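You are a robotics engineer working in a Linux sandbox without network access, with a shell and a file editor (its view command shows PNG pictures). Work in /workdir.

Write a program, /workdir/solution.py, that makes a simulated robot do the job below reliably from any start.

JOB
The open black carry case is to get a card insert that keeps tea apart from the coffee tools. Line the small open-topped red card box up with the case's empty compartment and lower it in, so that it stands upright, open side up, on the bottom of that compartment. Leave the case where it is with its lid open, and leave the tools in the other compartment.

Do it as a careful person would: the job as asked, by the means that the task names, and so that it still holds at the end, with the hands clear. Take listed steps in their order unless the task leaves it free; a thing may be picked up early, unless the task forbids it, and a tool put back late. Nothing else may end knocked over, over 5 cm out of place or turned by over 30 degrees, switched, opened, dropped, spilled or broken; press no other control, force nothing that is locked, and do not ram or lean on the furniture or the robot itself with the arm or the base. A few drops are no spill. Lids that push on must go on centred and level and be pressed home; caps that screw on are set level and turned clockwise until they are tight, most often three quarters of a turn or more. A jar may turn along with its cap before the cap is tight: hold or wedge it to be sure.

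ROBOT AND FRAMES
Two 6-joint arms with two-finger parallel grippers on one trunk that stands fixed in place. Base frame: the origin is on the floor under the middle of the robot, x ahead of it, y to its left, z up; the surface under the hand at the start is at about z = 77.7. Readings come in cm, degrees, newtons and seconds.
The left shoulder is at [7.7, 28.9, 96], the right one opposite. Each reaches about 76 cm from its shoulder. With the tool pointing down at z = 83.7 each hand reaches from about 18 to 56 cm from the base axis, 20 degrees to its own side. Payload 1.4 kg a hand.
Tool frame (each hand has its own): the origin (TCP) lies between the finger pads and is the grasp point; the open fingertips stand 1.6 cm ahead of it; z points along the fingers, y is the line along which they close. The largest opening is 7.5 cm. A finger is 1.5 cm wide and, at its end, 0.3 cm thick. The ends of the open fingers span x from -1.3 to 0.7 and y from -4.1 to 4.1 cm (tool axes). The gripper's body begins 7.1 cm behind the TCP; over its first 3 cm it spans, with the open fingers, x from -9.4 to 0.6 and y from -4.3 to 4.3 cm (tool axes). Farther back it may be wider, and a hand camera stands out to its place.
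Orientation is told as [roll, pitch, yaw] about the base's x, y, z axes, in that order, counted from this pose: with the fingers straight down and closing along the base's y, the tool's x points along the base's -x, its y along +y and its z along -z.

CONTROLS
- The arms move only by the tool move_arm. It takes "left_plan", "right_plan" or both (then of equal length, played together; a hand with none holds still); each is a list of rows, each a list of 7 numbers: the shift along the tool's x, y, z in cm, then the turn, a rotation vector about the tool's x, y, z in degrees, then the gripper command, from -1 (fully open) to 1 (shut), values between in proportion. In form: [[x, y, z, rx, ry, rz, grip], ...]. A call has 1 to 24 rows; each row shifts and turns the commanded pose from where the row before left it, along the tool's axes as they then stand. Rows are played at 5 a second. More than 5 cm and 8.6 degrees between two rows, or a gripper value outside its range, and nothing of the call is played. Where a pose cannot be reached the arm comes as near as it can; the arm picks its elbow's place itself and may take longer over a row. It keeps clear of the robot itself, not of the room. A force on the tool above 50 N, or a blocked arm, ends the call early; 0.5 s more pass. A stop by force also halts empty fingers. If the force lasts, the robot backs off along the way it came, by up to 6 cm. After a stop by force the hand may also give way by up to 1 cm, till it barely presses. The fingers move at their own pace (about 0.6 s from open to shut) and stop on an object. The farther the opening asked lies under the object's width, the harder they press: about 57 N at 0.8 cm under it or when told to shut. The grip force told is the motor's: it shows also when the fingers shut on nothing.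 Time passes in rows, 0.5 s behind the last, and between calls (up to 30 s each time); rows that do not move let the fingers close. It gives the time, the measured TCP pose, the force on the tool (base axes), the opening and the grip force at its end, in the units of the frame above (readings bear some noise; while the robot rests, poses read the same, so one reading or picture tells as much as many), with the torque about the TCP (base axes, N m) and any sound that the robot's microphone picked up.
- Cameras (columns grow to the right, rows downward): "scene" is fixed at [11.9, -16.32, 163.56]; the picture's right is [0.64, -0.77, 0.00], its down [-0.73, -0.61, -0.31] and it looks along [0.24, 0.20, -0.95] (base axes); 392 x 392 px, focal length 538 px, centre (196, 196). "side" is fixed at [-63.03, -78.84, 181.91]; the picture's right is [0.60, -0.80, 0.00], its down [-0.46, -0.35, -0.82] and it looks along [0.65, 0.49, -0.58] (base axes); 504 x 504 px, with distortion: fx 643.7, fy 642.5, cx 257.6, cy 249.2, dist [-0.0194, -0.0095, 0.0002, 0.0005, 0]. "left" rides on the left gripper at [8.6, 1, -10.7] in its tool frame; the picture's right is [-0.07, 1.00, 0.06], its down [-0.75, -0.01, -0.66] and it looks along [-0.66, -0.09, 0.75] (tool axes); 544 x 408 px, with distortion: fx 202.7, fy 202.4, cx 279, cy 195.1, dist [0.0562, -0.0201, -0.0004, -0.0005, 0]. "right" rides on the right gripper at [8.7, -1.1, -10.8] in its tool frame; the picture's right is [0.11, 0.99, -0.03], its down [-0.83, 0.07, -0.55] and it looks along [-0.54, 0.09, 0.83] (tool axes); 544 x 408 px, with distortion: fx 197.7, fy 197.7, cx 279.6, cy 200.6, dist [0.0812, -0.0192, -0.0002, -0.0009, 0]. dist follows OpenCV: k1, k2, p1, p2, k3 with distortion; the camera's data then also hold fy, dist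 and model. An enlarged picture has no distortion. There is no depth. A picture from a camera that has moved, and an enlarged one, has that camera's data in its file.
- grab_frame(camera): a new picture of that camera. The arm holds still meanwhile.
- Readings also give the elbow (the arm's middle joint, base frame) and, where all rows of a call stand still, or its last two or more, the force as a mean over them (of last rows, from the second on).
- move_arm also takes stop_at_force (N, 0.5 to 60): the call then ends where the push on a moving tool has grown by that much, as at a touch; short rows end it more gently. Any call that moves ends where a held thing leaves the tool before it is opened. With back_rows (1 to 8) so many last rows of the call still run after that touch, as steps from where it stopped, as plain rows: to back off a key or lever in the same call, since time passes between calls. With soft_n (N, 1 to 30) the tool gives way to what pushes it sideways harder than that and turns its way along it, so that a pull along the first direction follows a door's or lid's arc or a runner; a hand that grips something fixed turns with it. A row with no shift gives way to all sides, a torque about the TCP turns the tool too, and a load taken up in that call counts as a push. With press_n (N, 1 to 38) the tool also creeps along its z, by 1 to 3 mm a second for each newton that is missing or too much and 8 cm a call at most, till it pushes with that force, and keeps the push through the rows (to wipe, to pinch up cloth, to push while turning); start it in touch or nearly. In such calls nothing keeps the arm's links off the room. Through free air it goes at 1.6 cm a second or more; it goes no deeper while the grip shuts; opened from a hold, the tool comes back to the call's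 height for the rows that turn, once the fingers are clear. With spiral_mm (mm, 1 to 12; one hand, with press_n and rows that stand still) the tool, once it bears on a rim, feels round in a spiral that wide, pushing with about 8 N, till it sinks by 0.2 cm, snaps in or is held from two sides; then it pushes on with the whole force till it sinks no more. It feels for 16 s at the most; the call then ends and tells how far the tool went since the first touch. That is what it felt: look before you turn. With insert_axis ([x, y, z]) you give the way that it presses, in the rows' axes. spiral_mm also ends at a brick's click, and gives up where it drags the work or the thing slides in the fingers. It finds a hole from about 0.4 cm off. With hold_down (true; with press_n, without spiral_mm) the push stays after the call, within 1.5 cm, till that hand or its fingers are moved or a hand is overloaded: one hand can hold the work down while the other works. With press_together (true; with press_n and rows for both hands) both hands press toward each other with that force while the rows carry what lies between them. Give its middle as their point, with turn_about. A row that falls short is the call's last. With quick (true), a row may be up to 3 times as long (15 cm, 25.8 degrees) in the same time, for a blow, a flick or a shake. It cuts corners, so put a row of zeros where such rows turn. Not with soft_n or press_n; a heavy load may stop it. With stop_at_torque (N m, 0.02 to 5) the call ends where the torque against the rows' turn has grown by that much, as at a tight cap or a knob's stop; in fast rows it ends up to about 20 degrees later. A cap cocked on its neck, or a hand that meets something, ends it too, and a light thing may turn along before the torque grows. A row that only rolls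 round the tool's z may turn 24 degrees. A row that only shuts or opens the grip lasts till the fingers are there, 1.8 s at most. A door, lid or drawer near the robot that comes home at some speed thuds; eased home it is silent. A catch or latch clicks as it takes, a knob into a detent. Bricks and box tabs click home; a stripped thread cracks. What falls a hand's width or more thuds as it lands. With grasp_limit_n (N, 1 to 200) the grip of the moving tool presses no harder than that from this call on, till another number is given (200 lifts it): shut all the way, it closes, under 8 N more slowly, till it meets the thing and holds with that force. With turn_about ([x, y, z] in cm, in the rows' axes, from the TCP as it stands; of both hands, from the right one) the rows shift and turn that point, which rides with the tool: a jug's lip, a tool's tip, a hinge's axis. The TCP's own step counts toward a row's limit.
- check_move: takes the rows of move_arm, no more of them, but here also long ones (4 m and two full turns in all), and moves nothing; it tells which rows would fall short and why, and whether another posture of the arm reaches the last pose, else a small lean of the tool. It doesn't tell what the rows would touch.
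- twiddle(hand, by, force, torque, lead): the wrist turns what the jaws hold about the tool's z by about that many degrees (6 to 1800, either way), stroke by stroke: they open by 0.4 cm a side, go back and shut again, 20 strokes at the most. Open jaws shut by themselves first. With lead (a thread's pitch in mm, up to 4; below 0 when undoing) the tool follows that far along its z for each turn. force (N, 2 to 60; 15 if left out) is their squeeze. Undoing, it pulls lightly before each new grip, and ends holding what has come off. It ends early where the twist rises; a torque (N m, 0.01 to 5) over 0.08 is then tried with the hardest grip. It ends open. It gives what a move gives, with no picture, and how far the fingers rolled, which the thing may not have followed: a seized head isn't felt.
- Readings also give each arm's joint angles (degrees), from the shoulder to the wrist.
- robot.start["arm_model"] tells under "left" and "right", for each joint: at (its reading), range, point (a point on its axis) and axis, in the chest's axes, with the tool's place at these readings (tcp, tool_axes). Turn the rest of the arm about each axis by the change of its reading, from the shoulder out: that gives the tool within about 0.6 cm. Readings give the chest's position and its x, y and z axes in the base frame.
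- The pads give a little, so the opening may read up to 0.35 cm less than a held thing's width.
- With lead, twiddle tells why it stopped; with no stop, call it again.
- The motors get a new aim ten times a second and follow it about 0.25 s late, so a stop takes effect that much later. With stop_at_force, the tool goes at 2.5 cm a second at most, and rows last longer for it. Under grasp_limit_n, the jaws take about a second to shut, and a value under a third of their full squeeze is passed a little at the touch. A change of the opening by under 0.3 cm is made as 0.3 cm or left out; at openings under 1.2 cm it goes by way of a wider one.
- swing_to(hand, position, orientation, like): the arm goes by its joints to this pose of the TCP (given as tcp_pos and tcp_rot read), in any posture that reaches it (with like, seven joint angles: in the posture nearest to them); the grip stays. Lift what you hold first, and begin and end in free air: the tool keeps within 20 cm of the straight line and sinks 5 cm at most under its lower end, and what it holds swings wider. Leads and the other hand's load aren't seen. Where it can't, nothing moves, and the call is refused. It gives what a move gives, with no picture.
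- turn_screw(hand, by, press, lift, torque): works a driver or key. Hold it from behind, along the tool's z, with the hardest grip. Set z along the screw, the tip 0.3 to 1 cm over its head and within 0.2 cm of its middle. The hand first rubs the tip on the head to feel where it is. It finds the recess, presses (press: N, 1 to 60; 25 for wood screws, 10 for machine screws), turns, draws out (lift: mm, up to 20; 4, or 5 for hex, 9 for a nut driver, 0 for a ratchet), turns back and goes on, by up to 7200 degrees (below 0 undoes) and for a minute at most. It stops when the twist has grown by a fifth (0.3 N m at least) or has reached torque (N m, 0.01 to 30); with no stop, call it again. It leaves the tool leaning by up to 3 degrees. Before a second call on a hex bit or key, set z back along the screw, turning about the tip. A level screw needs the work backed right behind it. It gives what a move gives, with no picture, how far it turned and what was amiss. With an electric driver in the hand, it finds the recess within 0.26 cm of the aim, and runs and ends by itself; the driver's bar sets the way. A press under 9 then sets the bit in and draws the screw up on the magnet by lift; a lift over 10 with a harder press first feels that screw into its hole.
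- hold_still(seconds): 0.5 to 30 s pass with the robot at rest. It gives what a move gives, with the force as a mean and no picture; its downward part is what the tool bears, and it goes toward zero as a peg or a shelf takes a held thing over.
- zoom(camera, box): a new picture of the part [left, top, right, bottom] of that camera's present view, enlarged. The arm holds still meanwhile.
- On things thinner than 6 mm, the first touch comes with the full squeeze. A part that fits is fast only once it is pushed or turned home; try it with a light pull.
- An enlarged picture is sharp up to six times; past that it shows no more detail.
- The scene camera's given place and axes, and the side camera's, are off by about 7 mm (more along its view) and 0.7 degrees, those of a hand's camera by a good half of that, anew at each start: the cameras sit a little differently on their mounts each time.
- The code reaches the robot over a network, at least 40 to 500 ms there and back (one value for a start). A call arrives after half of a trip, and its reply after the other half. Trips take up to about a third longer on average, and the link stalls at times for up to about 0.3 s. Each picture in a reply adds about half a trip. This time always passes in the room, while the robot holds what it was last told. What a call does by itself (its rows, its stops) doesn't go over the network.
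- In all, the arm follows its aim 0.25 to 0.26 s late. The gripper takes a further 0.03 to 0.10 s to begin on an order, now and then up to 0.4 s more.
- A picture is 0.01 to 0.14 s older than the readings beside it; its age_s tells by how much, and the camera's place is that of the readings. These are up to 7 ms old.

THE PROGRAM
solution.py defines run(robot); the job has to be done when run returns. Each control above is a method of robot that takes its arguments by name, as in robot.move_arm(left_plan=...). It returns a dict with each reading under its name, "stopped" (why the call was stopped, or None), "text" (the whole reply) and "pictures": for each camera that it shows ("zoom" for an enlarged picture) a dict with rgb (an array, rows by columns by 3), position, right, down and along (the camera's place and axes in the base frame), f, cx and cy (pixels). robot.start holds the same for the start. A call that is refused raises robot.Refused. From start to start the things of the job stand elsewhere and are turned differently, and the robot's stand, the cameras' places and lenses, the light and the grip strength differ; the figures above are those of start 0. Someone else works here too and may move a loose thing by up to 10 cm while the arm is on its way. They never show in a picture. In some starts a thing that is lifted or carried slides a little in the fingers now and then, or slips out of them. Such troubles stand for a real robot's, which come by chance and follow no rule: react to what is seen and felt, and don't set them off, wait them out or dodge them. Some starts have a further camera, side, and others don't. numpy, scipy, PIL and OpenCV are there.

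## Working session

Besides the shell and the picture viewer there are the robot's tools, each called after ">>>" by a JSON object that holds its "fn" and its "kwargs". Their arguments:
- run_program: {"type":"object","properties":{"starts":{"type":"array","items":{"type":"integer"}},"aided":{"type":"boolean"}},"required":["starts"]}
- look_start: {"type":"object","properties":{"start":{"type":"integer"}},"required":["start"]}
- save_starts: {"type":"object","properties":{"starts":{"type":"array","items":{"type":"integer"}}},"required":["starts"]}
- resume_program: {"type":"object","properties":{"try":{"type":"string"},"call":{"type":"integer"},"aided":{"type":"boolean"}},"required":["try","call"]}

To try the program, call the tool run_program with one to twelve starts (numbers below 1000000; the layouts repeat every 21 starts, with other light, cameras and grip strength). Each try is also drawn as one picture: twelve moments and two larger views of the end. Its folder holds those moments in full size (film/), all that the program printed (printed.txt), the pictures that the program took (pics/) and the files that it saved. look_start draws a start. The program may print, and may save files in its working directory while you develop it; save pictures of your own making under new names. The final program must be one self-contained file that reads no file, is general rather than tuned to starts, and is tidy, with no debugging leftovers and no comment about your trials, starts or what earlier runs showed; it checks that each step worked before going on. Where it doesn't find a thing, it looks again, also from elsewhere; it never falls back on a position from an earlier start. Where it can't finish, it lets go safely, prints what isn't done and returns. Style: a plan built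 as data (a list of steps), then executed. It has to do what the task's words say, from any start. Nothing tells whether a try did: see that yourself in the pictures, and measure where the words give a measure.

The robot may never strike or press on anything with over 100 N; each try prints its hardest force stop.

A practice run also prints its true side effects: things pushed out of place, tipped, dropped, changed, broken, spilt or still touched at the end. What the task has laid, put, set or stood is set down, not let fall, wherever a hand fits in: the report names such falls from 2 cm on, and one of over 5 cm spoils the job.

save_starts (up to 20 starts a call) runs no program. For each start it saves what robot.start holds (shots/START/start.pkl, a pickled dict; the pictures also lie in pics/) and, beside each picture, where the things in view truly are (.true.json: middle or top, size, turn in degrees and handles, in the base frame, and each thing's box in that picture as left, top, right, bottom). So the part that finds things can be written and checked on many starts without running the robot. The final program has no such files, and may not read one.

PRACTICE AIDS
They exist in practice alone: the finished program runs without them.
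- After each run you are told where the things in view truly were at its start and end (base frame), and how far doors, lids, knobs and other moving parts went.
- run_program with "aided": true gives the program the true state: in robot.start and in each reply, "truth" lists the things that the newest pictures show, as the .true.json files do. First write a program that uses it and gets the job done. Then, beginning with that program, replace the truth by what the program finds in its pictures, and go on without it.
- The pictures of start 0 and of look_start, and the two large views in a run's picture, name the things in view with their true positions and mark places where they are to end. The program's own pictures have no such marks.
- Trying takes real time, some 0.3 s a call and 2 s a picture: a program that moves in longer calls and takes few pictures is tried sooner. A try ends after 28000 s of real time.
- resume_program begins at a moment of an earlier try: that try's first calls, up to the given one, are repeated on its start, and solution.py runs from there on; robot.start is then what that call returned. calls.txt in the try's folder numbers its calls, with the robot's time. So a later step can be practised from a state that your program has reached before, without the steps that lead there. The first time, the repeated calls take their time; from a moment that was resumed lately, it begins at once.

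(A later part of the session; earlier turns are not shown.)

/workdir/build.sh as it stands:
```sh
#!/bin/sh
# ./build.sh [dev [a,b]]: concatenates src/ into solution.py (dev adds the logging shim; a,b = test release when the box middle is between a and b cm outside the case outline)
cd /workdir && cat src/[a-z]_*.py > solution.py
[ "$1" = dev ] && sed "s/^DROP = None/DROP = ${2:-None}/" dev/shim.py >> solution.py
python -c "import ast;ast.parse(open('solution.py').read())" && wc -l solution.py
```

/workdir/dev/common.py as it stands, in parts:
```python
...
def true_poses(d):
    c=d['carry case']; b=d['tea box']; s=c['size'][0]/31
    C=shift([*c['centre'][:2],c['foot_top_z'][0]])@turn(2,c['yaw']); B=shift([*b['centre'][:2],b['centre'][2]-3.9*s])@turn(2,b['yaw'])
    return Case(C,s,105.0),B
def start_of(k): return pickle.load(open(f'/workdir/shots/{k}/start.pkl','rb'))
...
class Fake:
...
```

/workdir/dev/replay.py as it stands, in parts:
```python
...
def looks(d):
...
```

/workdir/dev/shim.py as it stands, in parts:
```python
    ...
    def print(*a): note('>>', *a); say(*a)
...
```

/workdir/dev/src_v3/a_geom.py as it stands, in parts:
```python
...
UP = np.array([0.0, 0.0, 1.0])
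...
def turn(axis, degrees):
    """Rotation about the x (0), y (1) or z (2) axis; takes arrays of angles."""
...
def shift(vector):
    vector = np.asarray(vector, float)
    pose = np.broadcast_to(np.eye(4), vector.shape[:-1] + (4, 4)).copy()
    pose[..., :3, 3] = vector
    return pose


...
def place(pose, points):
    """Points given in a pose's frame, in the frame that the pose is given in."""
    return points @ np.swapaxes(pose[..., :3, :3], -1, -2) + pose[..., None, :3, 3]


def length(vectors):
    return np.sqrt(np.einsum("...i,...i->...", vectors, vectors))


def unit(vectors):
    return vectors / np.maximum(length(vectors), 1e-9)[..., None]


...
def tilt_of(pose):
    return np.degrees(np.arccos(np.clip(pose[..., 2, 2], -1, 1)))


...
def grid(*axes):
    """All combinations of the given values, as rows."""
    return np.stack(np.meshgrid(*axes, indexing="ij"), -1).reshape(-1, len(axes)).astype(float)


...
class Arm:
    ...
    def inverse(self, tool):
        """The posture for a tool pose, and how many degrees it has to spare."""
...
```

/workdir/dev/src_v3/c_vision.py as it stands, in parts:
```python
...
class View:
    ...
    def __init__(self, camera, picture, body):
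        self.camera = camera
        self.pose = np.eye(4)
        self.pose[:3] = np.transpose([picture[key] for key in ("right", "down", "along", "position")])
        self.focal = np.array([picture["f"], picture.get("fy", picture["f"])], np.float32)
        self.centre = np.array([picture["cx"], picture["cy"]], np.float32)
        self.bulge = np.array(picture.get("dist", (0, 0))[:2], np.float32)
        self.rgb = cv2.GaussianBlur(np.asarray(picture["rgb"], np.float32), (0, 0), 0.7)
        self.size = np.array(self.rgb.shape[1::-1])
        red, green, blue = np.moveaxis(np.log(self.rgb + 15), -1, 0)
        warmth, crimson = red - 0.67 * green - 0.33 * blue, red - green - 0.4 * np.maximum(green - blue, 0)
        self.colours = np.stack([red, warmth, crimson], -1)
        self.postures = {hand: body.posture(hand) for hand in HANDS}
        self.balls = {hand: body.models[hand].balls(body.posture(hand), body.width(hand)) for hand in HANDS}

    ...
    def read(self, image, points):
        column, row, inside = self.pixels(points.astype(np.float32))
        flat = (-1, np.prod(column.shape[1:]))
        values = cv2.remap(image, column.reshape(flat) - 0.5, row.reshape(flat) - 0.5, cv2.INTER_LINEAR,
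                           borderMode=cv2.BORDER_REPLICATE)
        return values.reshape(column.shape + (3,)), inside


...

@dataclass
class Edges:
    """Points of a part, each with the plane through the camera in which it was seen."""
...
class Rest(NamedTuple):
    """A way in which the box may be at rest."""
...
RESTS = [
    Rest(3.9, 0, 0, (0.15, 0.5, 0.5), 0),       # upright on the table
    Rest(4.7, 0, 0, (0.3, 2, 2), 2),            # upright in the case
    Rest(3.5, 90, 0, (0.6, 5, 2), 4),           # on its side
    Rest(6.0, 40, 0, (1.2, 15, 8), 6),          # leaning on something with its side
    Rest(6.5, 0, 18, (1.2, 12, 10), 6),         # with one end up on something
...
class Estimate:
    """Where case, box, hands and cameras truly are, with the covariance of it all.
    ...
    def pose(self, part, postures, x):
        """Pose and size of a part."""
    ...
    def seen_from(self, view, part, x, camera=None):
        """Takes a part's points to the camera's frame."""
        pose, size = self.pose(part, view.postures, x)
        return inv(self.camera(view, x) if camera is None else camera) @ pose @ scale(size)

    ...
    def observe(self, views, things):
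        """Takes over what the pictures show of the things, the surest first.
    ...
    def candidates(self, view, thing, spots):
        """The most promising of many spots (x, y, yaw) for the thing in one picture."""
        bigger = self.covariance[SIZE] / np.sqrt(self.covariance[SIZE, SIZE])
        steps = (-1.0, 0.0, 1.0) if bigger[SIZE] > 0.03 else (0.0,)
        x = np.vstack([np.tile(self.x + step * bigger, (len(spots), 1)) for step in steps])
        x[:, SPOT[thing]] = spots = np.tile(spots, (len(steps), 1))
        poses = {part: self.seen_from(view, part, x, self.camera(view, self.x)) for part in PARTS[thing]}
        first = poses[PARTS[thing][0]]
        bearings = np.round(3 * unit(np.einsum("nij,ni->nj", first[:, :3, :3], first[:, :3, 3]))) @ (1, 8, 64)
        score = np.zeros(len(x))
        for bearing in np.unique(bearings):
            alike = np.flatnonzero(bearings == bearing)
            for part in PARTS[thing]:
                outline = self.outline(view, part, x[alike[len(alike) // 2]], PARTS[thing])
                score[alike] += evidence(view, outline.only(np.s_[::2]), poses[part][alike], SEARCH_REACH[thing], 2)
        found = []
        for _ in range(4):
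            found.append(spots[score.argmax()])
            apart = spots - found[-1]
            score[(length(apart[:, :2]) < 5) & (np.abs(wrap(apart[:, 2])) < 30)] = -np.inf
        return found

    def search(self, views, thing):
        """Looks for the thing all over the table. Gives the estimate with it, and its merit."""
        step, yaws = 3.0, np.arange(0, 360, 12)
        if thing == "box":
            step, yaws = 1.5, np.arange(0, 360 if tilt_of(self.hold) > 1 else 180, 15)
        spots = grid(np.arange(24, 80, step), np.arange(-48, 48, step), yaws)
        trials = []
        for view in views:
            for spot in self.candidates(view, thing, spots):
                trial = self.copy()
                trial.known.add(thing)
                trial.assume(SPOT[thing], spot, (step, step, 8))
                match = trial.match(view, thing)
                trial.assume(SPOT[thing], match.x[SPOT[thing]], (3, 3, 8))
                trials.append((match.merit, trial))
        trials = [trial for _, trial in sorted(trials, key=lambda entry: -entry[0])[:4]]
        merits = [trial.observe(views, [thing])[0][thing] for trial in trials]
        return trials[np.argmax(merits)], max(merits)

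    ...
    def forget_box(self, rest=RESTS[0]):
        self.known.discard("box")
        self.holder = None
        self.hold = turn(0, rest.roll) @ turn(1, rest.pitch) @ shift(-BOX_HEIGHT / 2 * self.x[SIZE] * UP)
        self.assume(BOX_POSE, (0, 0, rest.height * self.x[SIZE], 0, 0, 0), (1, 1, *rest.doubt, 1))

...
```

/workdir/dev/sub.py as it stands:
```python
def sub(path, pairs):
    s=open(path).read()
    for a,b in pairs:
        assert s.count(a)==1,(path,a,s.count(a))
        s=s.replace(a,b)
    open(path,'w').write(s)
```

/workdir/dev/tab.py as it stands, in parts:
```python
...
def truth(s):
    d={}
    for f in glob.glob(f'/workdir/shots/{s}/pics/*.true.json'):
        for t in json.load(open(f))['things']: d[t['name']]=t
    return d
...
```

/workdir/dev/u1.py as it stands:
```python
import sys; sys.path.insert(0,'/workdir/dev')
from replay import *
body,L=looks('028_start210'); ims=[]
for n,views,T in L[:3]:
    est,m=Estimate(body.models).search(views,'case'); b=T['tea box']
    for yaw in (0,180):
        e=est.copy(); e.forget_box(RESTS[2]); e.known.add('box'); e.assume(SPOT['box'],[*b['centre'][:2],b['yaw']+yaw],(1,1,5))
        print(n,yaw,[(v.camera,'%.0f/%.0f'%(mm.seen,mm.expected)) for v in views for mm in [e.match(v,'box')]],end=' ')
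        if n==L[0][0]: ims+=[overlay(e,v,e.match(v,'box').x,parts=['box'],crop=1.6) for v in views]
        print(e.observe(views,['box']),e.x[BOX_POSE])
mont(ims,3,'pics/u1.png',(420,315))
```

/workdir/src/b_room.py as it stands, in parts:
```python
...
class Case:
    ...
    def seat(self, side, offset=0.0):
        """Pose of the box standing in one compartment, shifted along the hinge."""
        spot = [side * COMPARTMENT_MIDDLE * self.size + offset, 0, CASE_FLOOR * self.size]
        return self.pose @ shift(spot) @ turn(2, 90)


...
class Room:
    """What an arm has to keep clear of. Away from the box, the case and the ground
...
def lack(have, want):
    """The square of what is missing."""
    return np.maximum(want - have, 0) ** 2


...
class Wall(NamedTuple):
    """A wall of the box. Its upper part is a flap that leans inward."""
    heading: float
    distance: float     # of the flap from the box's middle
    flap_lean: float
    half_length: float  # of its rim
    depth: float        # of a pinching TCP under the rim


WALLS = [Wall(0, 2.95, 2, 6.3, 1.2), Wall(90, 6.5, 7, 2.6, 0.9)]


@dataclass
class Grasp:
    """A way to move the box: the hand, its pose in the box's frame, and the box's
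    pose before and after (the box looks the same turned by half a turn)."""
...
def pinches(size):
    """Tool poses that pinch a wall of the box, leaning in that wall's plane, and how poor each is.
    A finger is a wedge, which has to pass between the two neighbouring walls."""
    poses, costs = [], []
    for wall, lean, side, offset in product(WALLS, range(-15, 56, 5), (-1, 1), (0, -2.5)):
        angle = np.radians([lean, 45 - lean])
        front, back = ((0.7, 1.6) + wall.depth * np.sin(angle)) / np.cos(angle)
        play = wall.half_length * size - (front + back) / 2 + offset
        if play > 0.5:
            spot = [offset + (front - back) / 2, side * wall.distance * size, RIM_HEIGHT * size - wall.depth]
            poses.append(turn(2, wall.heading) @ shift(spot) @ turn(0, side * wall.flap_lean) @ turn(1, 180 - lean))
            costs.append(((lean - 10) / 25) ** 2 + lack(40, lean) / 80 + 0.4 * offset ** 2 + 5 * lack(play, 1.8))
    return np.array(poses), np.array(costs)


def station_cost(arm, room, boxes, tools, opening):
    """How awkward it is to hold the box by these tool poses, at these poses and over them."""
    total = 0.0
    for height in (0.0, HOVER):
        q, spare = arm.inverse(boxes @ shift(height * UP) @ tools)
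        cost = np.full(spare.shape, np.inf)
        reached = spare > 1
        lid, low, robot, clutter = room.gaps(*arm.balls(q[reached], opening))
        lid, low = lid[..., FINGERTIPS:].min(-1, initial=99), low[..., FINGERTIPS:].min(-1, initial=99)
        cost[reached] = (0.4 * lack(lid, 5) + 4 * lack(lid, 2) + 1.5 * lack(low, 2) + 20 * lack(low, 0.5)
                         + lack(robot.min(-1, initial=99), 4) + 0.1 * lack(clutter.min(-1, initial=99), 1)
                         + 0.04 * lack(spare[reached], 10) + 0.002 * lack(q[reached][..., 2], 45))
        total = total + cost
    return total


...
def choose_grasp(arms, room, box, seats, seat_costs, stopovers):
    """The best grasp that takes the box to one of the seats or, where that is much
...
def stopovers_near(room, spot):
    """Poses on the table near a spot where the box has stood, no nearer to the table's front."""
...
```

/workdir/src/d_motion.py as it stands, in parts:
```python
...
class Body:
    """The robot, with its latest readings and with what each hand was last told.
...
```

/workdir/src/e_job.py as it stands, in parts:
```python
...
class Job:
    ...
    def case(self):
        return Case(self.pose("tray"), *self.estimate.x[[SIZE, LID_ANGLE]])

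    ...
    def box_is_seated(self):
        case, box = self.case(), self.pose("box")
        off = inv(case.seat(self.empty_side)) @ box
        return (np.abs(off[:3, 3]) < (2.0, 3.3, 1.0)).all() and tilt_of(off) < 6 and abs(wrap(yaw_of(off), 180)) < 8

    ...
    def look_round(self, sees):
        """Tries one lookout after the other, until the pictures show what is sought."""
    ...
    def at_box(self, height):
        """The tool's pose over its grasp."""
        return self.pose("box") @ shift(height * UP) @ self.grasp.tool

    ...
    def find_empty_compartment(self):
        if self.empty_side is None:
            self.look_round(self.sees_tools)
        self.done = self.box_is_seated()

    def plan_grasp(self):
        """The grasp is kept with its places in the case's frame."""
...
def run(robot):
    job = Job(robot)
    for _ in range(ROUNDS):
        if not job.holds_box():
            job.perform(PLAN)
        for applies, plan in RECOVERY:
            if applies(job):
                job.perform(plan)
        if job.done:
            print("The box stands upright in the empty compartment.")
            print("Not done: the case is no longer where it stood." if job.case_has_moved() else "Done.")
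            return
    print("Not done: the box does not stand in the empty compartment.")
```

```bash
cd /workdir && mv runs/028_start210/extra/* runs/028_start210/pics/; python dev/u1.py
```

```text
3 0 [('scene', '11/16'), ('left', '8/14'), ('right', '9/10')] ({'box': np.float64(7.731211451664993)}, {'box': 0.0}) [ 31.96 -25.62   3.55  -0.71   0.    44.76]
3 180 [('scene', '11/31'), ('left', '13/36'), ('right', '4/15')] ({'box': 0.0}, {'box': np.float64(54.006040718643895)}) [ 32.2  -25.6    3.65   0.     0.   225.  ]
7 0 [('scene', '11/16'), ('left', '4/8'), ('right', '10/16')] ({'box': np.float64(5.095671936929099)}, {'box': np.float64(5.766358978835514)}) [ 32.18 -25.3    3.31   0.76  -0.29  45.07]
7 180 [('scene', '11/30'), ('left', '1/17'), ('right', '6/16')] ({'box': 0.0}, {'box': np.float64(45.591238286163275)}) [ 32.2  -25.6    3.65   0.     0.   225.  ]
11 0 [('scene', '6/10'), ('left', '8/12'), ('right', '5/6')] ({'box': np.float64(0.9632660821856209)}, {'box': np.float64(11.000184593477703)}) [ 31.96 -25.76   3.6    0.53   0.05  44.13]
11 180 [('scene', '12/30'), ('left', '12/35'), ('right', '3/6')] ({'box': 0.0}, {'box': np.float64(43.735664885116115)}) [ 32.2  -25.6    3.64   0.     0.   225.  ]
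```

View /workdir/pics/u1.png

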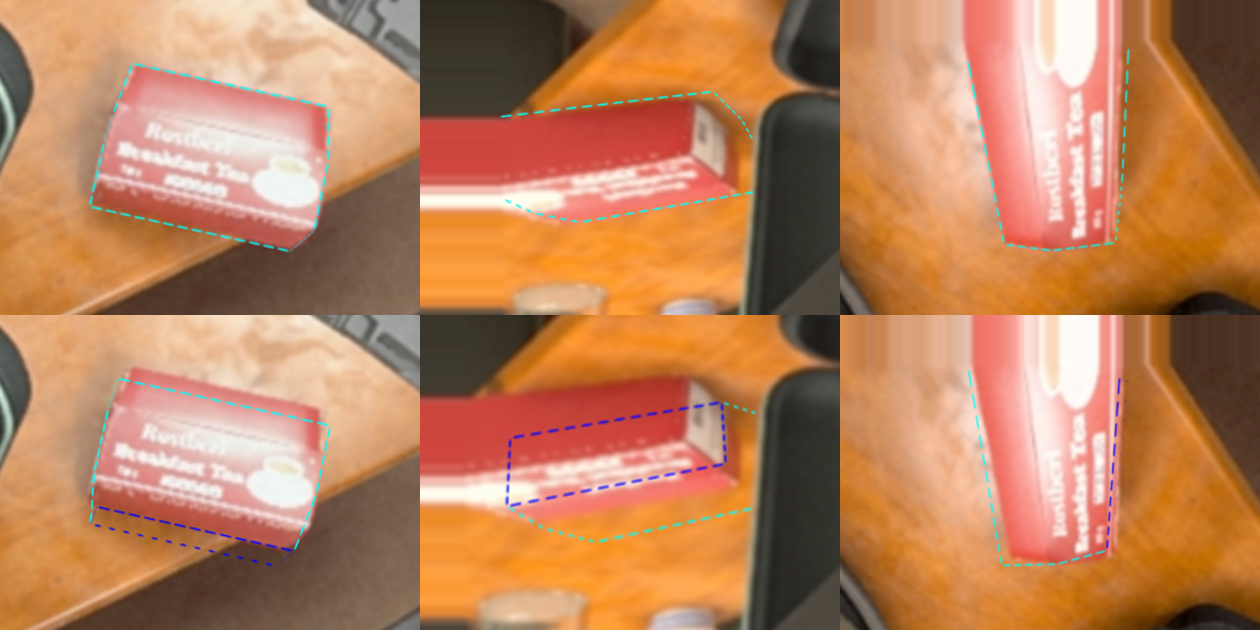

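```bash
cd /workdir && cp -r src dev/src_v4 && python - <<'E'
import sys; sys.path.insert(0,'dev')
from sub import sub
sub('src/c_vision.py',[
('''        self.colours = np.stack([red, warmth, crimson], -1)
''','''        self.colours = np.stack([red, warmth, crimson - np.percentile(crimson, 85)], -1)
'''),
('''@dataclass
class Edges:''','''def redness(view, poses):
    """For each pose of the box in the camera's frame, the share of it that is redder than most of the picture."""
    colours, inside = view.read(view.colours, place(poses, grid((-6, -3, 0, 3, 6), (-2, 0, 2), (1, 4, 7))))
    return (np.clip(colours[..., 2] / 0.2 - 0.25, 0, 1) * inside).mean(1)


@dataclass
class Edges:'''),
('''        score = np.zeros(len(x))
''','''        score = 20 * redness(view, first) if thing == "box" else np.zeros(len(x))
'''),
('''        merits = [trial.observe(views, [thing])[0][thing] for trial in trials]
''','''        merits = np.array([trial.observe(views, [thing])[0][thing] for trial in trials])
        for view in views if thing == "box" else ():
            merits += 7 * redness(view, np.array([trial.seen_from(view, "box", trial.x) for trial in trials]))
'''),
])
E
cat > dev/u2.py <<'E'
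import sys; sys.path.insert(0,'/workdir/dev')
from replay import *
for a in sys.argv[1:]:
    d,_,ks=a.partition(':')
    try: body,L=looks(d)
    except Exception as x: continue
    for k in eval(ks or '[0]'):
        n,views,T=L[k]; est,m=Estimate(body.models).search(views,'case'); b=T['tea box']; o=''
        for rest in RESTS:
            est.forget_box(rest); e,m=est.search(views,'box'); P=e.pose('box',None,e.x)[0]
            o+=' | %.0f e%.1f t%.0f'%(m,length(place(P,np.array([[0,0,3.9]]))[0,:2]-b['centre'][:2]),tilt_of(P))
        print(d[:3],d[9:],k,o,flush=True)
E
python dev/u2.py 028_start210:0,1,2 023_start205 & python dev/u2.py 023_start208 023_start210 023_start211 023_start214; wait
```

```text
Traceback (most recent call last):
  File "/workdir/dev/u2.py", line 10, in <module>
    est.forget_box(rest); e,m=est.search(views,'box'); P=e.pose('box',None,e.x)[0]
                              ~~~~~~~~~~^^^^^^^^^^^^^
  File "/workdir/src/c_vision.py", line 422, in search
    for spot in self.candidates(view, thing, spots):
                ~~~~~~~~~~~~~~~^^^^^^^^^^^^^^^^^^^^
  File "/workdir/src/c_vision.py", line 401, in candidates
    score = 20 * redness(view, first) if thing == "box" else np.zeros(len(x))
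                 ~~~~~~~^^^^^^^^^^^^^
  File "/workdir/src/c_vision.py", line 149, in redness
    colours, inside = view.read(view.colours, place(poses, grid((-6, -3, 0, 3, 6), (-2, 0, 2), (1, 4, 7))))
                      ~~~~~~~~~^^^^^^^^^^^^^^^^^^^^^^^^^^^^^^^^^^^^^^^^^^^^^^^^^^^^^^^^^^^^^^^^^^^^^^^^^^^^
  File "/workdir/src/c_vision.py", line 120, in read
    values = cv2.remap(image, column.reshape(flat) - 0.5, row.reshape(flat) - 0.5, cv2.INTER_LINEAR,
cv2.error: OpenCV(4.12.0) /io/opencv/modules/imgproc/src/imgwarp.cpp:1713: error: (-215:Assertion failed) dst.cols < SHRT_MAX && dst.rows < SHRT_MAX && src.cols < SHRT_MAX && src.rows < SHRT_MAX in function 'remap'

Traceback (most recent call last):
  File "/workdir/dev/u2.py", line 10, in <module>
    est.forget_box(rest); e,m=est.search(views,'box'); P=e.pose('box',None,e.x)[0]
                              ~~~~~~~~~~^^^^^^^^^^^^^
  File "/workdir/src/c_vision.py", line 422, in search
    for spot in self.candidates(view, thing, spots):
                ~~~~~~~~~~~~~~~^^^^^^^^^^^^^^^^^^^^
  File "/workdir/src/c_vision.py", line 401, in candidates
    score = 20 * redness(view, first) if thing == "box" else np.zeros(len(x))
                 ~~~~~~~^^^^^^^^^^^^^
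  File "/workdir/src/c_vision.py", line 149, in redness
    colours, inside = view.read(view.colours, place(poses, grid((-6, -3, 0, 3, 6), (-2, 0, 2), (1, 4, 7))))
                      ~~~~~~~~~^^^^^^^^^^^^^^^^^^^^^^^^^^^^^^^^^^^^^^^^^^^^^^^^^^^^^^^^^^^^^^^^^^^^^^^^^^^^
  File "/workdir/src/c_vision.py", line 120, in read
    values = cv2.remap(image, column.reshape(flat) - 0.5, row.reshape(flat) - 0.5, cv2.INTER_LINEAR,
cv2.error: OpenCV(4.12.0) /io/opencv/modules/imgproc/src/imgwarp.cpp:1713: error: (-215:Assertion failed) dst.cols < SHRT_MAX && dst.rows < SHRT_MAX && src.cols < SHRT_MAX && src.rows < SHRT_MAX in function 'remap'
```

```bash
cd /workdir && python - <<'E'
import sys; sys.path.insert(0,'dev')
from sub import sub
sub('src/c_vision.py',[
('''        score = 20 * redness(view, first) if thing == "box" else np.zeros(len(x))
''','''        score = np.zeros(len(x))
'''),
('''SEARCH_REACH[thing], 2)
        found = []
''','''SEARCH_REACH[thing], 2)
            if thing == "box":
                score[alike] += 20 * redness(view, first[alike])
        found = []
'''),
])
E
python dev/u2.py 028_start210:0,1,2 023_start205 2>&1 | tail -5 & python dev/u2.py 023_start208 023_start210 023_start211 023_start214 2>&1 | tail -5; wait
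```

```text
028 210 0  | 11 e4.5 t0 | 10 e6.1 t1 | 19 e0.4 t89 | 8 e5.7 t40 | 11 e6.3 t10 | 8 e8.0 t8
028 210 1  | 9 e4.7 t0 | 7 e1.9 t1 | 13 e0.5 t91 | 8 e3.0 t58 | 8 e0.9 t42 | 7 e3.0 t0
028 210 2  | 7 e2.1 t0 | 7 e2.8 t0 | 10 e0.5 t91 | 7 e6.4 t38 | 7 e9.5 t21 | 6 e59.0 t0
023 205 0  | 36 e0.5 t0 | 36 e0.4 t1 | 8 e3.6 t90 | 32 e0.7 t2 | 35 e0.6 t0 | 33 e0.6 t1
023 208 0  | 49 e0.3 t0 | 50 e0.4 t0 | 10 e3.1 t90 | 48 e0.4 t2 | 50 e0.3 t1 | 45 e0.4 t1
023 210 0  | 30 e0.4 t0 | 30 e0.5 t2 | 5 e6.9 t89 | 28 e0.4 t3 | 28 e0.3 t3 | 25 e0.3 t3
023 211 0  | 37 e0.8 t0 | 36 e0.8 t1 | 6 e4.3 t90 | 36 e1.1 t2 | 37 e1.1 t2 | 32 e1.0 t3
023 214 0  | 57 e0.6 t0 | 57 e0.5 t1 | 13 e0.5 t96 | 55 e0.8 t1 | 54 e1.0 t2 | 51 e0.9 t2
```

```bash
cd /workdir && python - <<'E'
import sys; sys.path.insert(0,'dev')
from sub import sub
sub('src/c_vision.py',[
('''        merits = np.array([trial.observe(views, [thing])[0][thing] for trial in trials])
''','''        results = [trial.observe(views, [thing]) for trial in trials]
        merits = np.array([seen[thing] - 0.1 * missed[thing] for seen, missed in results])
'''),
('Rest(3.5, 90, 0, (0.6, 5, 2), 4), ','Rest(3.5, 90, 0, (0.6, 5, 2), 2), '),
])
E
python dev/u2.py 028_start210:0,1,2 015_start64:-1, 2>&1 | tail -5 & python dev/u2.py 015_start67:-1, 023_start205 023_start210 2>&1 | tail -5; wait; ./build.sh dev
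```

```text
015 67 -1  | 15 e1.4 t0 | 17 e0.7 t3 | 33 e0.4 t92 | 14 e0.6 t8 | 18 e0.4 t6 | 14 e0.6 t6
023 205 0  | 36 e0.5 t0 | 36 e0.4 t1 | 6 e3.6 t90 | 32 e0.7 t2 | 35 e0.6 t0 | 33 e0.6 t1
023 210 0  | 30 e0.4 t0 | 30 e0.5 t2 | 4 e6.9 t89 | 28 e0.4 t3 | 28 e0.3 t3 | 25 e0.3 t3
028 210 0  | 4 e5.2 t0 | 3 e6.1 t1 | 19 e0.4 t89 | 4 e5.7 t40 | 6 e6.3 t10 | 2 e8.0 t8
028 210 1  | 4 e56.6 t0 | 3 e55.6 t0 | 12 e0.5 t91 | 3 e58.9 t40 | 4 e0.9 t42 | 2 e3.0 t0
028 210 2  | 4 e2.1 t0 | 3 e2.8 t0 | 9 e0.5 t91 | 4 e46.6 t41 | 6 e60.2 t18 | 5 e59.0 t0
015 64 -1  | -3 e39.2 t0 | -1 e37.5 t0 | 2 e35.7 t91 | -0 e46.2 t37 | -1 e36.6 t19 | 2 e46.7 t6
1511 solution.py
```

>>> {"fn": "resume_program", "kwargs": {"try": "021_start210", "call": 45, "aided": true}}

```text
start 210: the program ran to its end; ended at 165 s after 62 calls; force stops 0; side effects: none; picture: runs/029_start210/film.png
truly, at the start (base frame, cm): tea box middle [39.4, -21.5, 81.7], turned 52.0 degrees; carry case right compartment top [40.8, 5.2, 78.5], turned -169.0 degrees; carry case middle [48.7, 6.8, 80.3], turned -169.0 degrees; case lid middle [52.0, -9.5, 92.9], turned to 105.0 degrees (shut 0.0, open 105.0); dosing funnel middle [57.5, 4.9, 80.2], turned -166.0 degrees; coffee scoop middle [55.4, 12.4, 79.6], turned -161.0 degrees; zip slider middle [58.1, 20.8, 82.3], slid to 23.93 (shut 0.0, open 23.9); press lever middle [60.5, -42.5, 103.1], turned to -0.0 degrees (shut 0.0, open 110.0); brew cylinder middle [64.5, -36.7, 94.0], turned -124.0 degrees; filter basket middle [64.1, -34.1, 89.7], turned 107.0 degrees; lever espresso press middle [62.1, -40.4, 91.8], turned -125.0 degrees; cut glass bowl middle [63.8, -36.3, 81.8], turned -97.0 degrees; rubber cup pad middle [64.4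, -37.1, 78.6], turned -125.0 degrees; glass carafe middle [37.2, -63.8, 86.5], turned -62.0 degrees; dial middle [66.7, 32.8, 82.6], turned to 0.0 degrees (shut 0.0, open 355.0); kitchen timer middle [66.7, 32.8, 79.5], turned -110.0 degrees
truly, at the end (base frame, cm): tea box middle [41.1, 5.4, 82.5], turned 102.0 degrees; carry case right compartment top [40.8, 5.2, 78.5], turned -169.0 degrees; case lid middle [52.0, -9.5, 92.9], turned to 105.0 degrees (shut 0.0, open 105.0); press lever middle [60.5, -42.5, 103.1], turned to -0.0 degrees (shut 0.0, open 110.0); press piston middle [64.8, -36.4, 95.3], slid to -0.0 (shut -0.1, open 8.9); brew cylinder middle [64.5, -36.7, 94.0], turned -124.0 degrees; zip slider middle [58.1, 20.8, 82.3], slid to 23.93 (shut 0.0, open 23.9); filter basket middle [64.1, -34.1, 89.7], turned 107.0 degrees; carry case middle [48.7, 6.8, 80.3], turned -169.0 degrees
truly, parts that move: case lid turns from 0 (shut) to 105 (open) degrees: 105 at the start, 105 to 105 on the way, 105 at the end; zip slider slides from 0 (shut) to 239 (open) mm: 239.3 at the start, 239.3 to 239.3 on the way, 239.3 at the end; press lever turns from 0 (shut) to 110 (open) degrees: -0 at the start, -0 to -0 on the way, -0 at the end; dial turns from 0 (shut) to 355 (open) degrees: 0 at the start, 0 to 0 on the way, 0 at the end; press piston slides from -1 (shut) to 89 (open) mm: -0 at the start, -0 to -0 on the way, -0 at the end; mill crank turns from 0 (shut) to 360 (open) degrees: -0 at the start, -0 to -0 on the way, -0 at the end
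The box stands upright in the empty compartment.
Done.
```

```bash
cd /workdir && cp -r src dev/src_v5 && grep "grasp \|pinch_wall\|lift_box\|carry_box" runs/029_start210/log.txt | cut -c1-150; python - <<'E'
import sys; sys.path.insert(0,'dev')
from sub import sub
sub('src/b_room.py',[
('''    depth: float        # of a pinching TCP under the rim
''','''    depth: float        # of a pinching TCP under the rim
    leans: range        # of a pinching tool
'''),
('''WALLS = [Wall(0, 2.95, 2, 6.3, 1.2), Wall(90, 6.5, 7, 2.6, 0.9)]
''','''WALLS = [
    Wall(0, 2.95, 2, 6.3, 1.2, range(-15, 56, 5)),
    Wall(90, 6.5, 7, 2.6, 0.9, range(-15, 56, 5)),
    Wall(90, 6.5, 7, 2.6, 0.25, range(60, 66, 5)),      # reaches down to a box that lies on its side
]
'''),
('''    for wall, lean, side, offset in product(WALLS, range(-15, 56, 5), (-1, 1), (0, -2.5)):
''','''    leanings = [(wall, lean) for wall in WALLS for lean in wall.leans]
    for (wall, lean), side, offset in product(leanings, (-1, 1), (0, -2.5)):
'''),
('''            costs.append(((lean - 10) / 25) ** 2 + lack(40, lean) / 80 + 0.4 * offset ** 2 + 5 * lack(play, 1.8))
''','''            costs.append(((lean - 10) / 25) ** 2 + lack(40, lean) / 80 + 0.4 * offset ** 2
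                         + 5 * lack(play, 1.8) + 30 * lack(wall.depth, 0.9))
'''),
('''def station_cost(arm''','''def drawn_back(boxes, tools, distance):
    """Tool poses at a distance from their pinches: out of the box and upward, along the pinched wall."""
    poses = boxes @ tools
    way, across = boxes[..., :3, 2] + UP, poses[..., :3, 1]
    way = way - across * ((UP - boxes[..., :3, 2]) * across).sum(-1, keepdims=True)
    return shift(distance * unit(way)) @ poses


def station_cost(arm'''),
('arm.inverse(boxes @ shift(height * UP) @ tools)','arm.inverse(drawn_back(boxes, tools, height))'),
])
sub('src/e_job.py',[
('return self.pose("box") @ shift(height * UP) @ self.grasp.tool','return drawn_back(self.pose("box"), self.grasp.tool, height)'),
])
E
cat > dev/u3.py <<'E'
import sys; sys.path.insert(0,'/workdir/dev')
from common import *
offs=np.linspace(-1.6,1.6,5)
for k in range(21):
    b=Body(Fake(start_of(k))); case,B0=true_poses(truth(k)); s=case.size; room=Room(case,[B0[:3,3]]); o=f'{k}:'
    lying=lambda x,y,yaw: case.pose@shift(np.array([x,y,3.3+0.8*(abs(x)<15 and abs(y)<10)])*s)@turn(2,yaw)@turn(0,90)@shift(-3.9*s*UP)
    for B in (B0,lying(9,0,-90),lying(6,0,90),lying(7.6,-4,180),lying(21,0,90),lying(7.6,-16,0)):
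        g=choose_grasp(b.arms,room,B,[case.seat(1,x) for x in offs],offs**2,stopovers_near(room,B0[:3,3]))
        o+=' %s%.0f%s/%.0f'%(g.hand[0],g.cost,'R' if g.target[2,3]<case.table+.3 else '',180-tilt_of(g.tool))
    print(o,flush=True)
E
python dev/u3.py
```

```text
     grasp right 86.4 [6.77 0.52 7.59] lean 34 to [ 7.92 -0.    0.83]
plan_grasp     #3 t 78 cpu 16 true [22.38 28.66  3.4 ] yaw -56 tilt 90 foot 0.0 | err [ 0.5  -0.2   0.16] -1.1 tilt 89 | r w 2.77 F [0.8, 0.3, -1.2] g
pinch_wall     #20 t 117 cpu 20 true [22.69 28.7   3.4 ] yaw -56 tilt 90 foot 0.0 | err [ 0.23 -0.22  0.27] -0.9 tilt 90 | r w 0.22 F [-0.7, -0.2, -0.
lift_box       #24 t 118 cpu 21 true [22.52 28.83  6.5 ] yaw -56 tilt 89 foot 3.0 | err [ 0.5  -0.17  0.28] 0.2 tilt 90 | r w 0.22 F [1.6, -1.9, -3.2]
carry_box      #30 t 133 cpu 23 true [ 9.27  0.54 12.2 ] yaw 1 tilt 3 foot 7.9 | err [-0.02 -0.23  0.19] -0.5 tilt 4 | r w 0.18 F [2.7, 2.2, -1.7] gri
0: r3/17 linf/15 l57/60 r271/65 l109/55 l32/50
1: l0/20 linf/15 r265R/20 r489R/50 r1354R/5 l52/55
2: l0/20 l65R/65 r61R/60 linf/15 r27R/30 l162R/65
3: l5/26 linf/15 linf/15 l262R/65 linf/15 linf/15
4: l2/40 linf/15 r267R/15 r276/65 l61/55 l48/50
5: l6/36 r480R/50 linf/15 l268R/65 linf/15 r39R/55
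6: l0/15 l65R/65 r255R/15 linf/15 r1263R/15 r43/60
7: l2/40 linf/15 r251/55 linf/15 linf/15 l12/45
8: r13/45 l87/65 l64/60 r547R/30 l78/50 linf/15
9: l1/30 l81/60 r933R/5 linf/15 r24/50 r70/60
10: r1/35 l66/60 r67R/65 linf/15 r21/45 l32/55
11: l2/40 l67R/65 r66R/65 linf/15 r22/55 l25/50
12: l7/41 r462R/50 linf/15 l246R/65 linf/15 r24/50
13: l0/20 l65R/65 l63R/65 linf/15 r19/50 r212/65
14: l5/31 r462R/50 linf/15 l246R/65 linf/15 r85R/55
15: l0/25 l65R/65 l58/60 linf/15 r1431R/9 r137/65
16: l4/50 l386/50 l215/50 linf/15 r27R/25 r26R/45
17: l1/5 r399R/50 linf/15 l302R/65 linf/15 r31R/40
18: l0/10 r487R/55 linf/15 l284R/65 linf/15 r33/50
19: l12/50 r428R/55 linf/15 l747R/55 linf/15 r63R/55
20: r11/41 r112R/65 l51/60 r509R/10 l60/50 linf/15
```

```bash
cd /workdir && python - <<'E'
import sys; sys.path.insert(0,'dev')
from sub import sub
sub('src/e_job.py',[
('''            self.look_round(self.sees_tools)
        self.done = self.box_is_seated()
''','''            self.look_round(self.sees_tools)
        # A box that has merely fallen into place is still to be lined up and lowered.
        self.done = self.box_is_seated() and not self.body.has_lost_hold
'''),
('the box does not stand in the empty compartment."','the box has not been set down in the empty compartment."'),
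])
E
./build.sh dev -3,-2.2
```

```text
1527 solution.py
```

>>> {"fn": "run_program", "kwargs": {"starts": [212,220,223,221], "aided": true}}

```text
start 212: the program ran to its end; ended at 309 s after 152 calls; force stops 0; side effects: tea box tipped; case was pushed out of place; tea box was dropped, not set down; picture: runs/030_start212/film.png
truly, at the start (base frame, cm): tea box middle [43.3, -8.3, 74.5], turned 103.0 degrees; carry case right compartment top [45.3, 19.1, 71.5], turned -75.0 degrees; carry case middle [43.4, 26.2, 73.2], turned -75.0 degrees; case lid middle [58.2, 30.2, 84.7], turned to 105.0 degrees (shut 0.0, open 105.0); coffee scoop middle [37.8, 31.9, 72.5], turned -67.0 degrees; dosing funnel middle [44.6, 34.4, 73.1], turned -72.0 degrees; zip slider middle [30.0, 33.9, 75.0], slid to 21.98 (shut 0.0, open 22.0); lid middle [56.4, -0.4, 80.2], turned 15.0 degrees; orange marmalade jar middle [56.4, -0.4, 75.6], turned 15.0 degrees; glass carafe middle [59.4, -43.5, 78.8], turned -35.0 degrees; tamping mat middle [49.1, -65.2, 70.9], turned -97.0 degrees; coffee tamper middle [50.8, -67.0, 73.0], turned -86.0 degrees; coffee leveller middle [48.1, -71.0, 73.0], turned -86.0 degrees; long spoon middle [50.9, -59.8, 71.3], turned -50.0 degrees; press lever middle [69.4, -25.7, 94.1], turned to -0.0 degrees (shut 0.0, open 110.0)
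truly, at the end (base frame, cm): tea box middle [52.8, 10.6, 74.6], turned -161.0 degrees; carry case right compartment top [52.8, 9.5, 71.5], turned -63.0 degrees; zip slider middle [34.7, 20.8, 75.0], slid to 21.98 (shut 0.0, open 22.0); coffee scoop middle [42.7, 20.5, 72.5], turned -55.0 degrees
truly, parts that move: case lid turns from 0 (shut) to 105 (open) degrees: 105 at the start, 105 to 105 on the way, 105 at the end; zip slider slides from 0 (shut) to 220 (open) mm: 219.8 at the start, 219.8 to 219.8 on the way, 219.8 at the end; press lever turns from 0 (shut) to 110 (open) degrees: -0 at the start, -0 to -0 on the way, -0 at the end; press piston slides from -1 (shut) to 81 (open) mm: -0 at the start, -0 to -0 on the way, -0 at the end; mill crank turns from 0 (shut) to 360 (open) degrees: -0 at the start, -0 to -0 on the way, -0 at the end; dial turns from 0 (shut) to 355 (open) degrees: 0 at the start, 0 to 0 on the way, 0 at the end
Could not line the fingers up with the wall: the box is not where it was.
Could not carry the box over: test drop.
Could not pinch the wall: something holds the left hand back.
Could not pinch the wall: something holds the left hand back.
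Could not pinch the wall: something holds the left hand back.
Could not pinch the wall: something holds the left hand back.
Could not pinch the wall: something holds the left hand back.
Not done: the box has not been set down in the empty compartment.

start 220: the program ran to its end; ended at 169 s after 100 calls; force stops 0; side effects: none; picture: runs/030_start220/film.png
truly, at the start (base frame, cm): tea box middle [44.8, -19.9, 80.9], turned 147.0 degrees; carry case right compartment top [53.3, 2.7, 77.7], turned -82.0 degrees; zip slider middle [38.7, 20.7, 81.5], slid to 23.86 (shut 0.0, open 23.9); cast iron weight middle [42.8, -43.7, 84.1], turned 116.0 degrees; coffee scoop middle [46.9, 17.5, 78.9], turned -74.0 degrees; glass carafe middle [50.4, -58.3, 85.7], turned -48.0 degrees; carry case middle [52.1, 10.6, 79.5], turned -82.0 degrees; dosing funnel middle [54.5, 19.3, 79.6], turned -79.0 degrees; tamping mat middle [42.3, -77.7, 77.1], turned -102.0 degrees; long spoon middle [42.7, -71.6, 77.6], turned -52.0 degrees; coffee tamper middle [44.0, -79.9, 79.3], turned -92.0 degrees; golden syrup bottle middle [41.3, 43.0, 85.1], turned 147.0 degrees; case lid middle [68.6, 13.0, 92.0], turned to 105.0 degrees (shut 0.0, open 105.0); coffee leveller middle [40.7, -84.0, 79.3], turned -92.0 degrees
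truly, at the end (base frame, cm): tea box middle [53.1, 3.0, 81.7], turned 9.0 degrees; carry case right compartment top [53.3, 2.7, 77.7], turned -82.0 degrees; golden syrup bottle flip lid middle [41.3, 43.1, 93.7], turned to -0.0 degrees (shut 0.0, open 150.0); zip slider middle [38.7, 20.6, 81.5], slid to 23.86 (shut 0.0, open 23.9); golden syrup bottle middle [41.3, 43.0, 85.1], turned 147.0 degrees; cast iron weight middle [42.8, -43.7, 84.1], turned 116.0 degrees; coffee scoop middle [46.9, 17.5, 78.9], turned -74.0 degrees; dosing funnel middle [54.5, 19.3, 79.6], turned -79.0 degrees; press lever middle [68.4, -38.3, 102.2], turned to -0.0 degrees (shut 0.0, open 110.0)
truly, parts that move: zip slider slides from 0 (shut) to 239 (open) mm: 238.6 at the start, 238.6 to 238.6 on the way, 238.6 at the end; case lid turns from 0 (shut) to 105 (open) degrees: 105 at the start, 105 to 105 on the way, 105 at the end; press lever turns from 0 (shut) to 110 (open) degrees: -0 at the start, -0 to -0 on the way, -0 at the end; golden syrup bottle flip lid turns from 0 (shut) to 150 (open) degrees: -0 at the start, -0 to -0 on the way, -0 at the end; press piston slides from -1 (shut) to 88 (open) mm: -0 at the start, -0 to -0 on the way, -0 at the end; mill crank turns from 0 (shut) to 360 (open) degrees: -0 at the start, -0 to -0 on the way, -0 at the end; dial turns from 0 (shut) to 355 (open) degrees: 0 at the start, 0 to 0 on the way, 0 at the end
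Could not carry the box over: test drop.
The box stands upright in the empty compartment.
Done.

start 223: the program ran to its end; ended at 309 s after 151 calls; force stops 0; side effects: tea box tipped; case was pushed out of place; tea box was dropped, not set down; picture: runs/030_start223/film.png
truly, at the start (base frame, cm): tea box middle [42.5, -7.9, 73.4], turned -59.0 degrees; carry case right compartment top [44.0, 9.7, 70.5], turned -95.0 degrees; carry case middle [44.6, 17.0, 72.2], turned -95.0 degrees; zip slider middle [34.8, 28.6, 74.0], slid to 21.58 (shut 0.0, open 21.6); coffee scoop middle [41.4, 24.1, 71.6], turned -87.0 degrees; dosing funnel middle [48.4, 24.1, 72.0], turned -92.0 degrees; case lid middle [59.6, 15.7, 83.5], turned to 105.0 degrees (shut 0.0, open 105.0); lid middle [35.6, 50.0, 79.0], turned -93.0 degrees; orange marmalade jar middle [35.6, 50.0, 74.6], turned -93.0 degrees; press lever middle [69.5, -26.3, 92.7], turned to -0.0 degrees (shut 0.0, open 110.0); dial middle [60.4, 45.5, 74.2], turned to 0.0 degrees (shut 0.0, open 355.0); press piston middle [71.5, -19.9, 85.7], slid to -0.0 (shut -0.1, open 8.0); kitchen timer middle [60.4, 45.5, 71.4], turned -20.0 degrees; brew cylinder middle [71.4, -20.2, 84.5], turned -108.0 degrees; filter basket middle [70.3, -18.1, 80.6], turned 124.0 degrees; lever espresso press middle [70.3, -24.0, 82.5], turned -108.0 degrees
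truly, at the end (base frame, cm): tea box middle [45.8, 3.6, 73.6], turned -1.0 degrees; carry case right compartment top [46.3, 2.9, 70.5], turned -85.0 degrees; zip slider middle [34.1, 19.9, 74.0], slid to 21.58 (shut 0.0, open 21.6); lid middle [35.6, 50.0, 79.0], turned -93.0 degrees; coffee scoop middle [41.3, 16.6, 71.6], turned -77.0 degrees; orange marmalade jar middle [35.6, 50.0, 74.6], turned -93.0 degrees
truly, parts that move: zip slider slides from 0 (shut) to 216 (open) mm: 215.8 at the start, 215.8 to 215.8 on the way, 215.8 at the end; case lid turns from 0 (shut) to 105 (open) degrees: 105 at the start, 105 to 105 on the way, 105 at the end; press lever turns from 0 (shut) to 110 (open) degrees: -0 at the start, -0 to -0 on the way, -0 at the end; dial turns from 0 (shut) to 355 (open) degrees: 0 at the start, 0 to 0 on the way, 0 at the end; press piston slides from -1 (shut) to 80 (open) mm: -0 at the start, -0 to -0 on the way, -0 at the end; mill crank turns from 0 (shut) to 360 (open) degrees: -0 at the start, -0 to -0 on the way, -0 at the end
Could not line the fingers up with the wall: the box is not where it was.
Could not carry the box over: test drop.
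Could not pinch the wall: something holds the left hand back.
Could not pinch the wall: something holds the left hand back.
Could not pinch the wall: something holds the left hand back.
Could not pinch the wall: something holds the left hand back.
Could not pinch the wall: something holds the left hand back.
Not done: the box has not been set down in the empty compartment.

start 221: the program ran to its end; ended at 356 s after 151 calls; force stops 0; side effects: tea box tipped; tea box was dropped, not set down; picture: runs/030_start221/film.png
truly, at the start (base frame, cm): tea box middle [49.0, -11.9, 75.8], turned -89.0 degrees; carry case right compartment top [54.2, 9.4, 72.8], turned -75.0 degrees; golden syrup bottle flip lid middle [47.0, -36.4, 88.1], turned to -0.0 degrees (shut 0.0, open 150.0); zip slider middle [38.5, 24.7, 76.4], slid to 22.54 (shut 0.0, open 22.5); golden syrup bottle middle [47.0, -36.4, 79.8], turned -153.0 degrees; coffee scoop middle [46.6, 22.6, 73.9], turned -67.0 degrees; carry case middle [52.2, 16.7, 74.5], turned -75.0 degrees; dosing funnel middle [53.5, 25.1, 74.4], turned -72.0 degrees; glass carafe middle [54.4, -46.2, 80.3], turned -143.0 degrees; press lever middle [73.0, -27.7, 95.9], turned to -0.0 degrees (shut 0.0, open 110.0); case lid middle [67.4, 20.8, 86.3], turned to 105.0 degrees (shut 0.0, open 105.0); press piston middle [76.3, -21.5, 88.6], slid to -0.0 (shut -0.1, open 8.4); brew cylinder middle [76.1, -21.8, 87.4], turned -117.0 degrees; filter basket middle [75.4, -19.4, 83.3], turned 114.0 degrees; cut glass bowl middle [75.4, -21.5, 75.8], turned -90.0 degrees; lever espresso press middle [74.3, -25.5, 85.3], turned -118.0 degrees
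truly, at the end (base frame, cm): tea box middle [53.9, 8.9, 76.0], turned -1.0 degrees; carry case right compartment top [54.3, 9.2, 72.8], turned -74.0 degrees; golden syrup bottle flip lid middle [47.0, -36.4, 88.1], turned to -0.0 degrees (shut 0.0, open 150.0); zip slider middle [38.5, 24.4, 76.4], slid to 22.54 (shut 0.0, open 22.5); golden syrup bottle middle [47.0, -36.4, 79.8], turned -153.0 degrees; coffee scoop middle [46.6, 22.3, 73.9], turned -67.0 degrees
truly, parts that move: golden syrup bottle flip lid turns from 0 (shut) to 150 (open) degrees: -0 at the start, -0 to -0 on the way, -0 at the end; zip slider slides from 0 (shut) to 225 (open) mm: 225.4 at the start, 225.4 to 225.4 on the way, 225.4 at the end; press lever turns from 0 (shut) to 110 (open) degrees: -0 at the start, -0 to -0 on the way, -0 at the end; case lid turns from 0 (shut) to 105 (open) degrees: 105 at the start, 105 to 105 on the way, 105 at the end; press piston slides from -1 (shut) to 84 (open) mm: -0 at the start, -0 to -0 on the way, -0 at the end; mill crank turns from 0 (shut) to 360 (open) degrees: -0 at the start, -0 to -0 on the way, -0 at the end; dial turns from 0 (shut) to 355 (open) degrees: 0 at the start, 0 to 0 on the way, 0 at the end
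Could not carry the box over: test drop.
Could not pinch the wall: something holds the left hand back.
Could not pinch the wall: something holds the left hand back.
Could not pinch the wall: something holds the left hand back.
Could not pinch the wall: something holds the left hand back.
Could not pinch the wall: something holds the left hand back.
Could not pinch the wall: something holds the left hand back.
Not done: the box has not been set down in the empty compartment.
```

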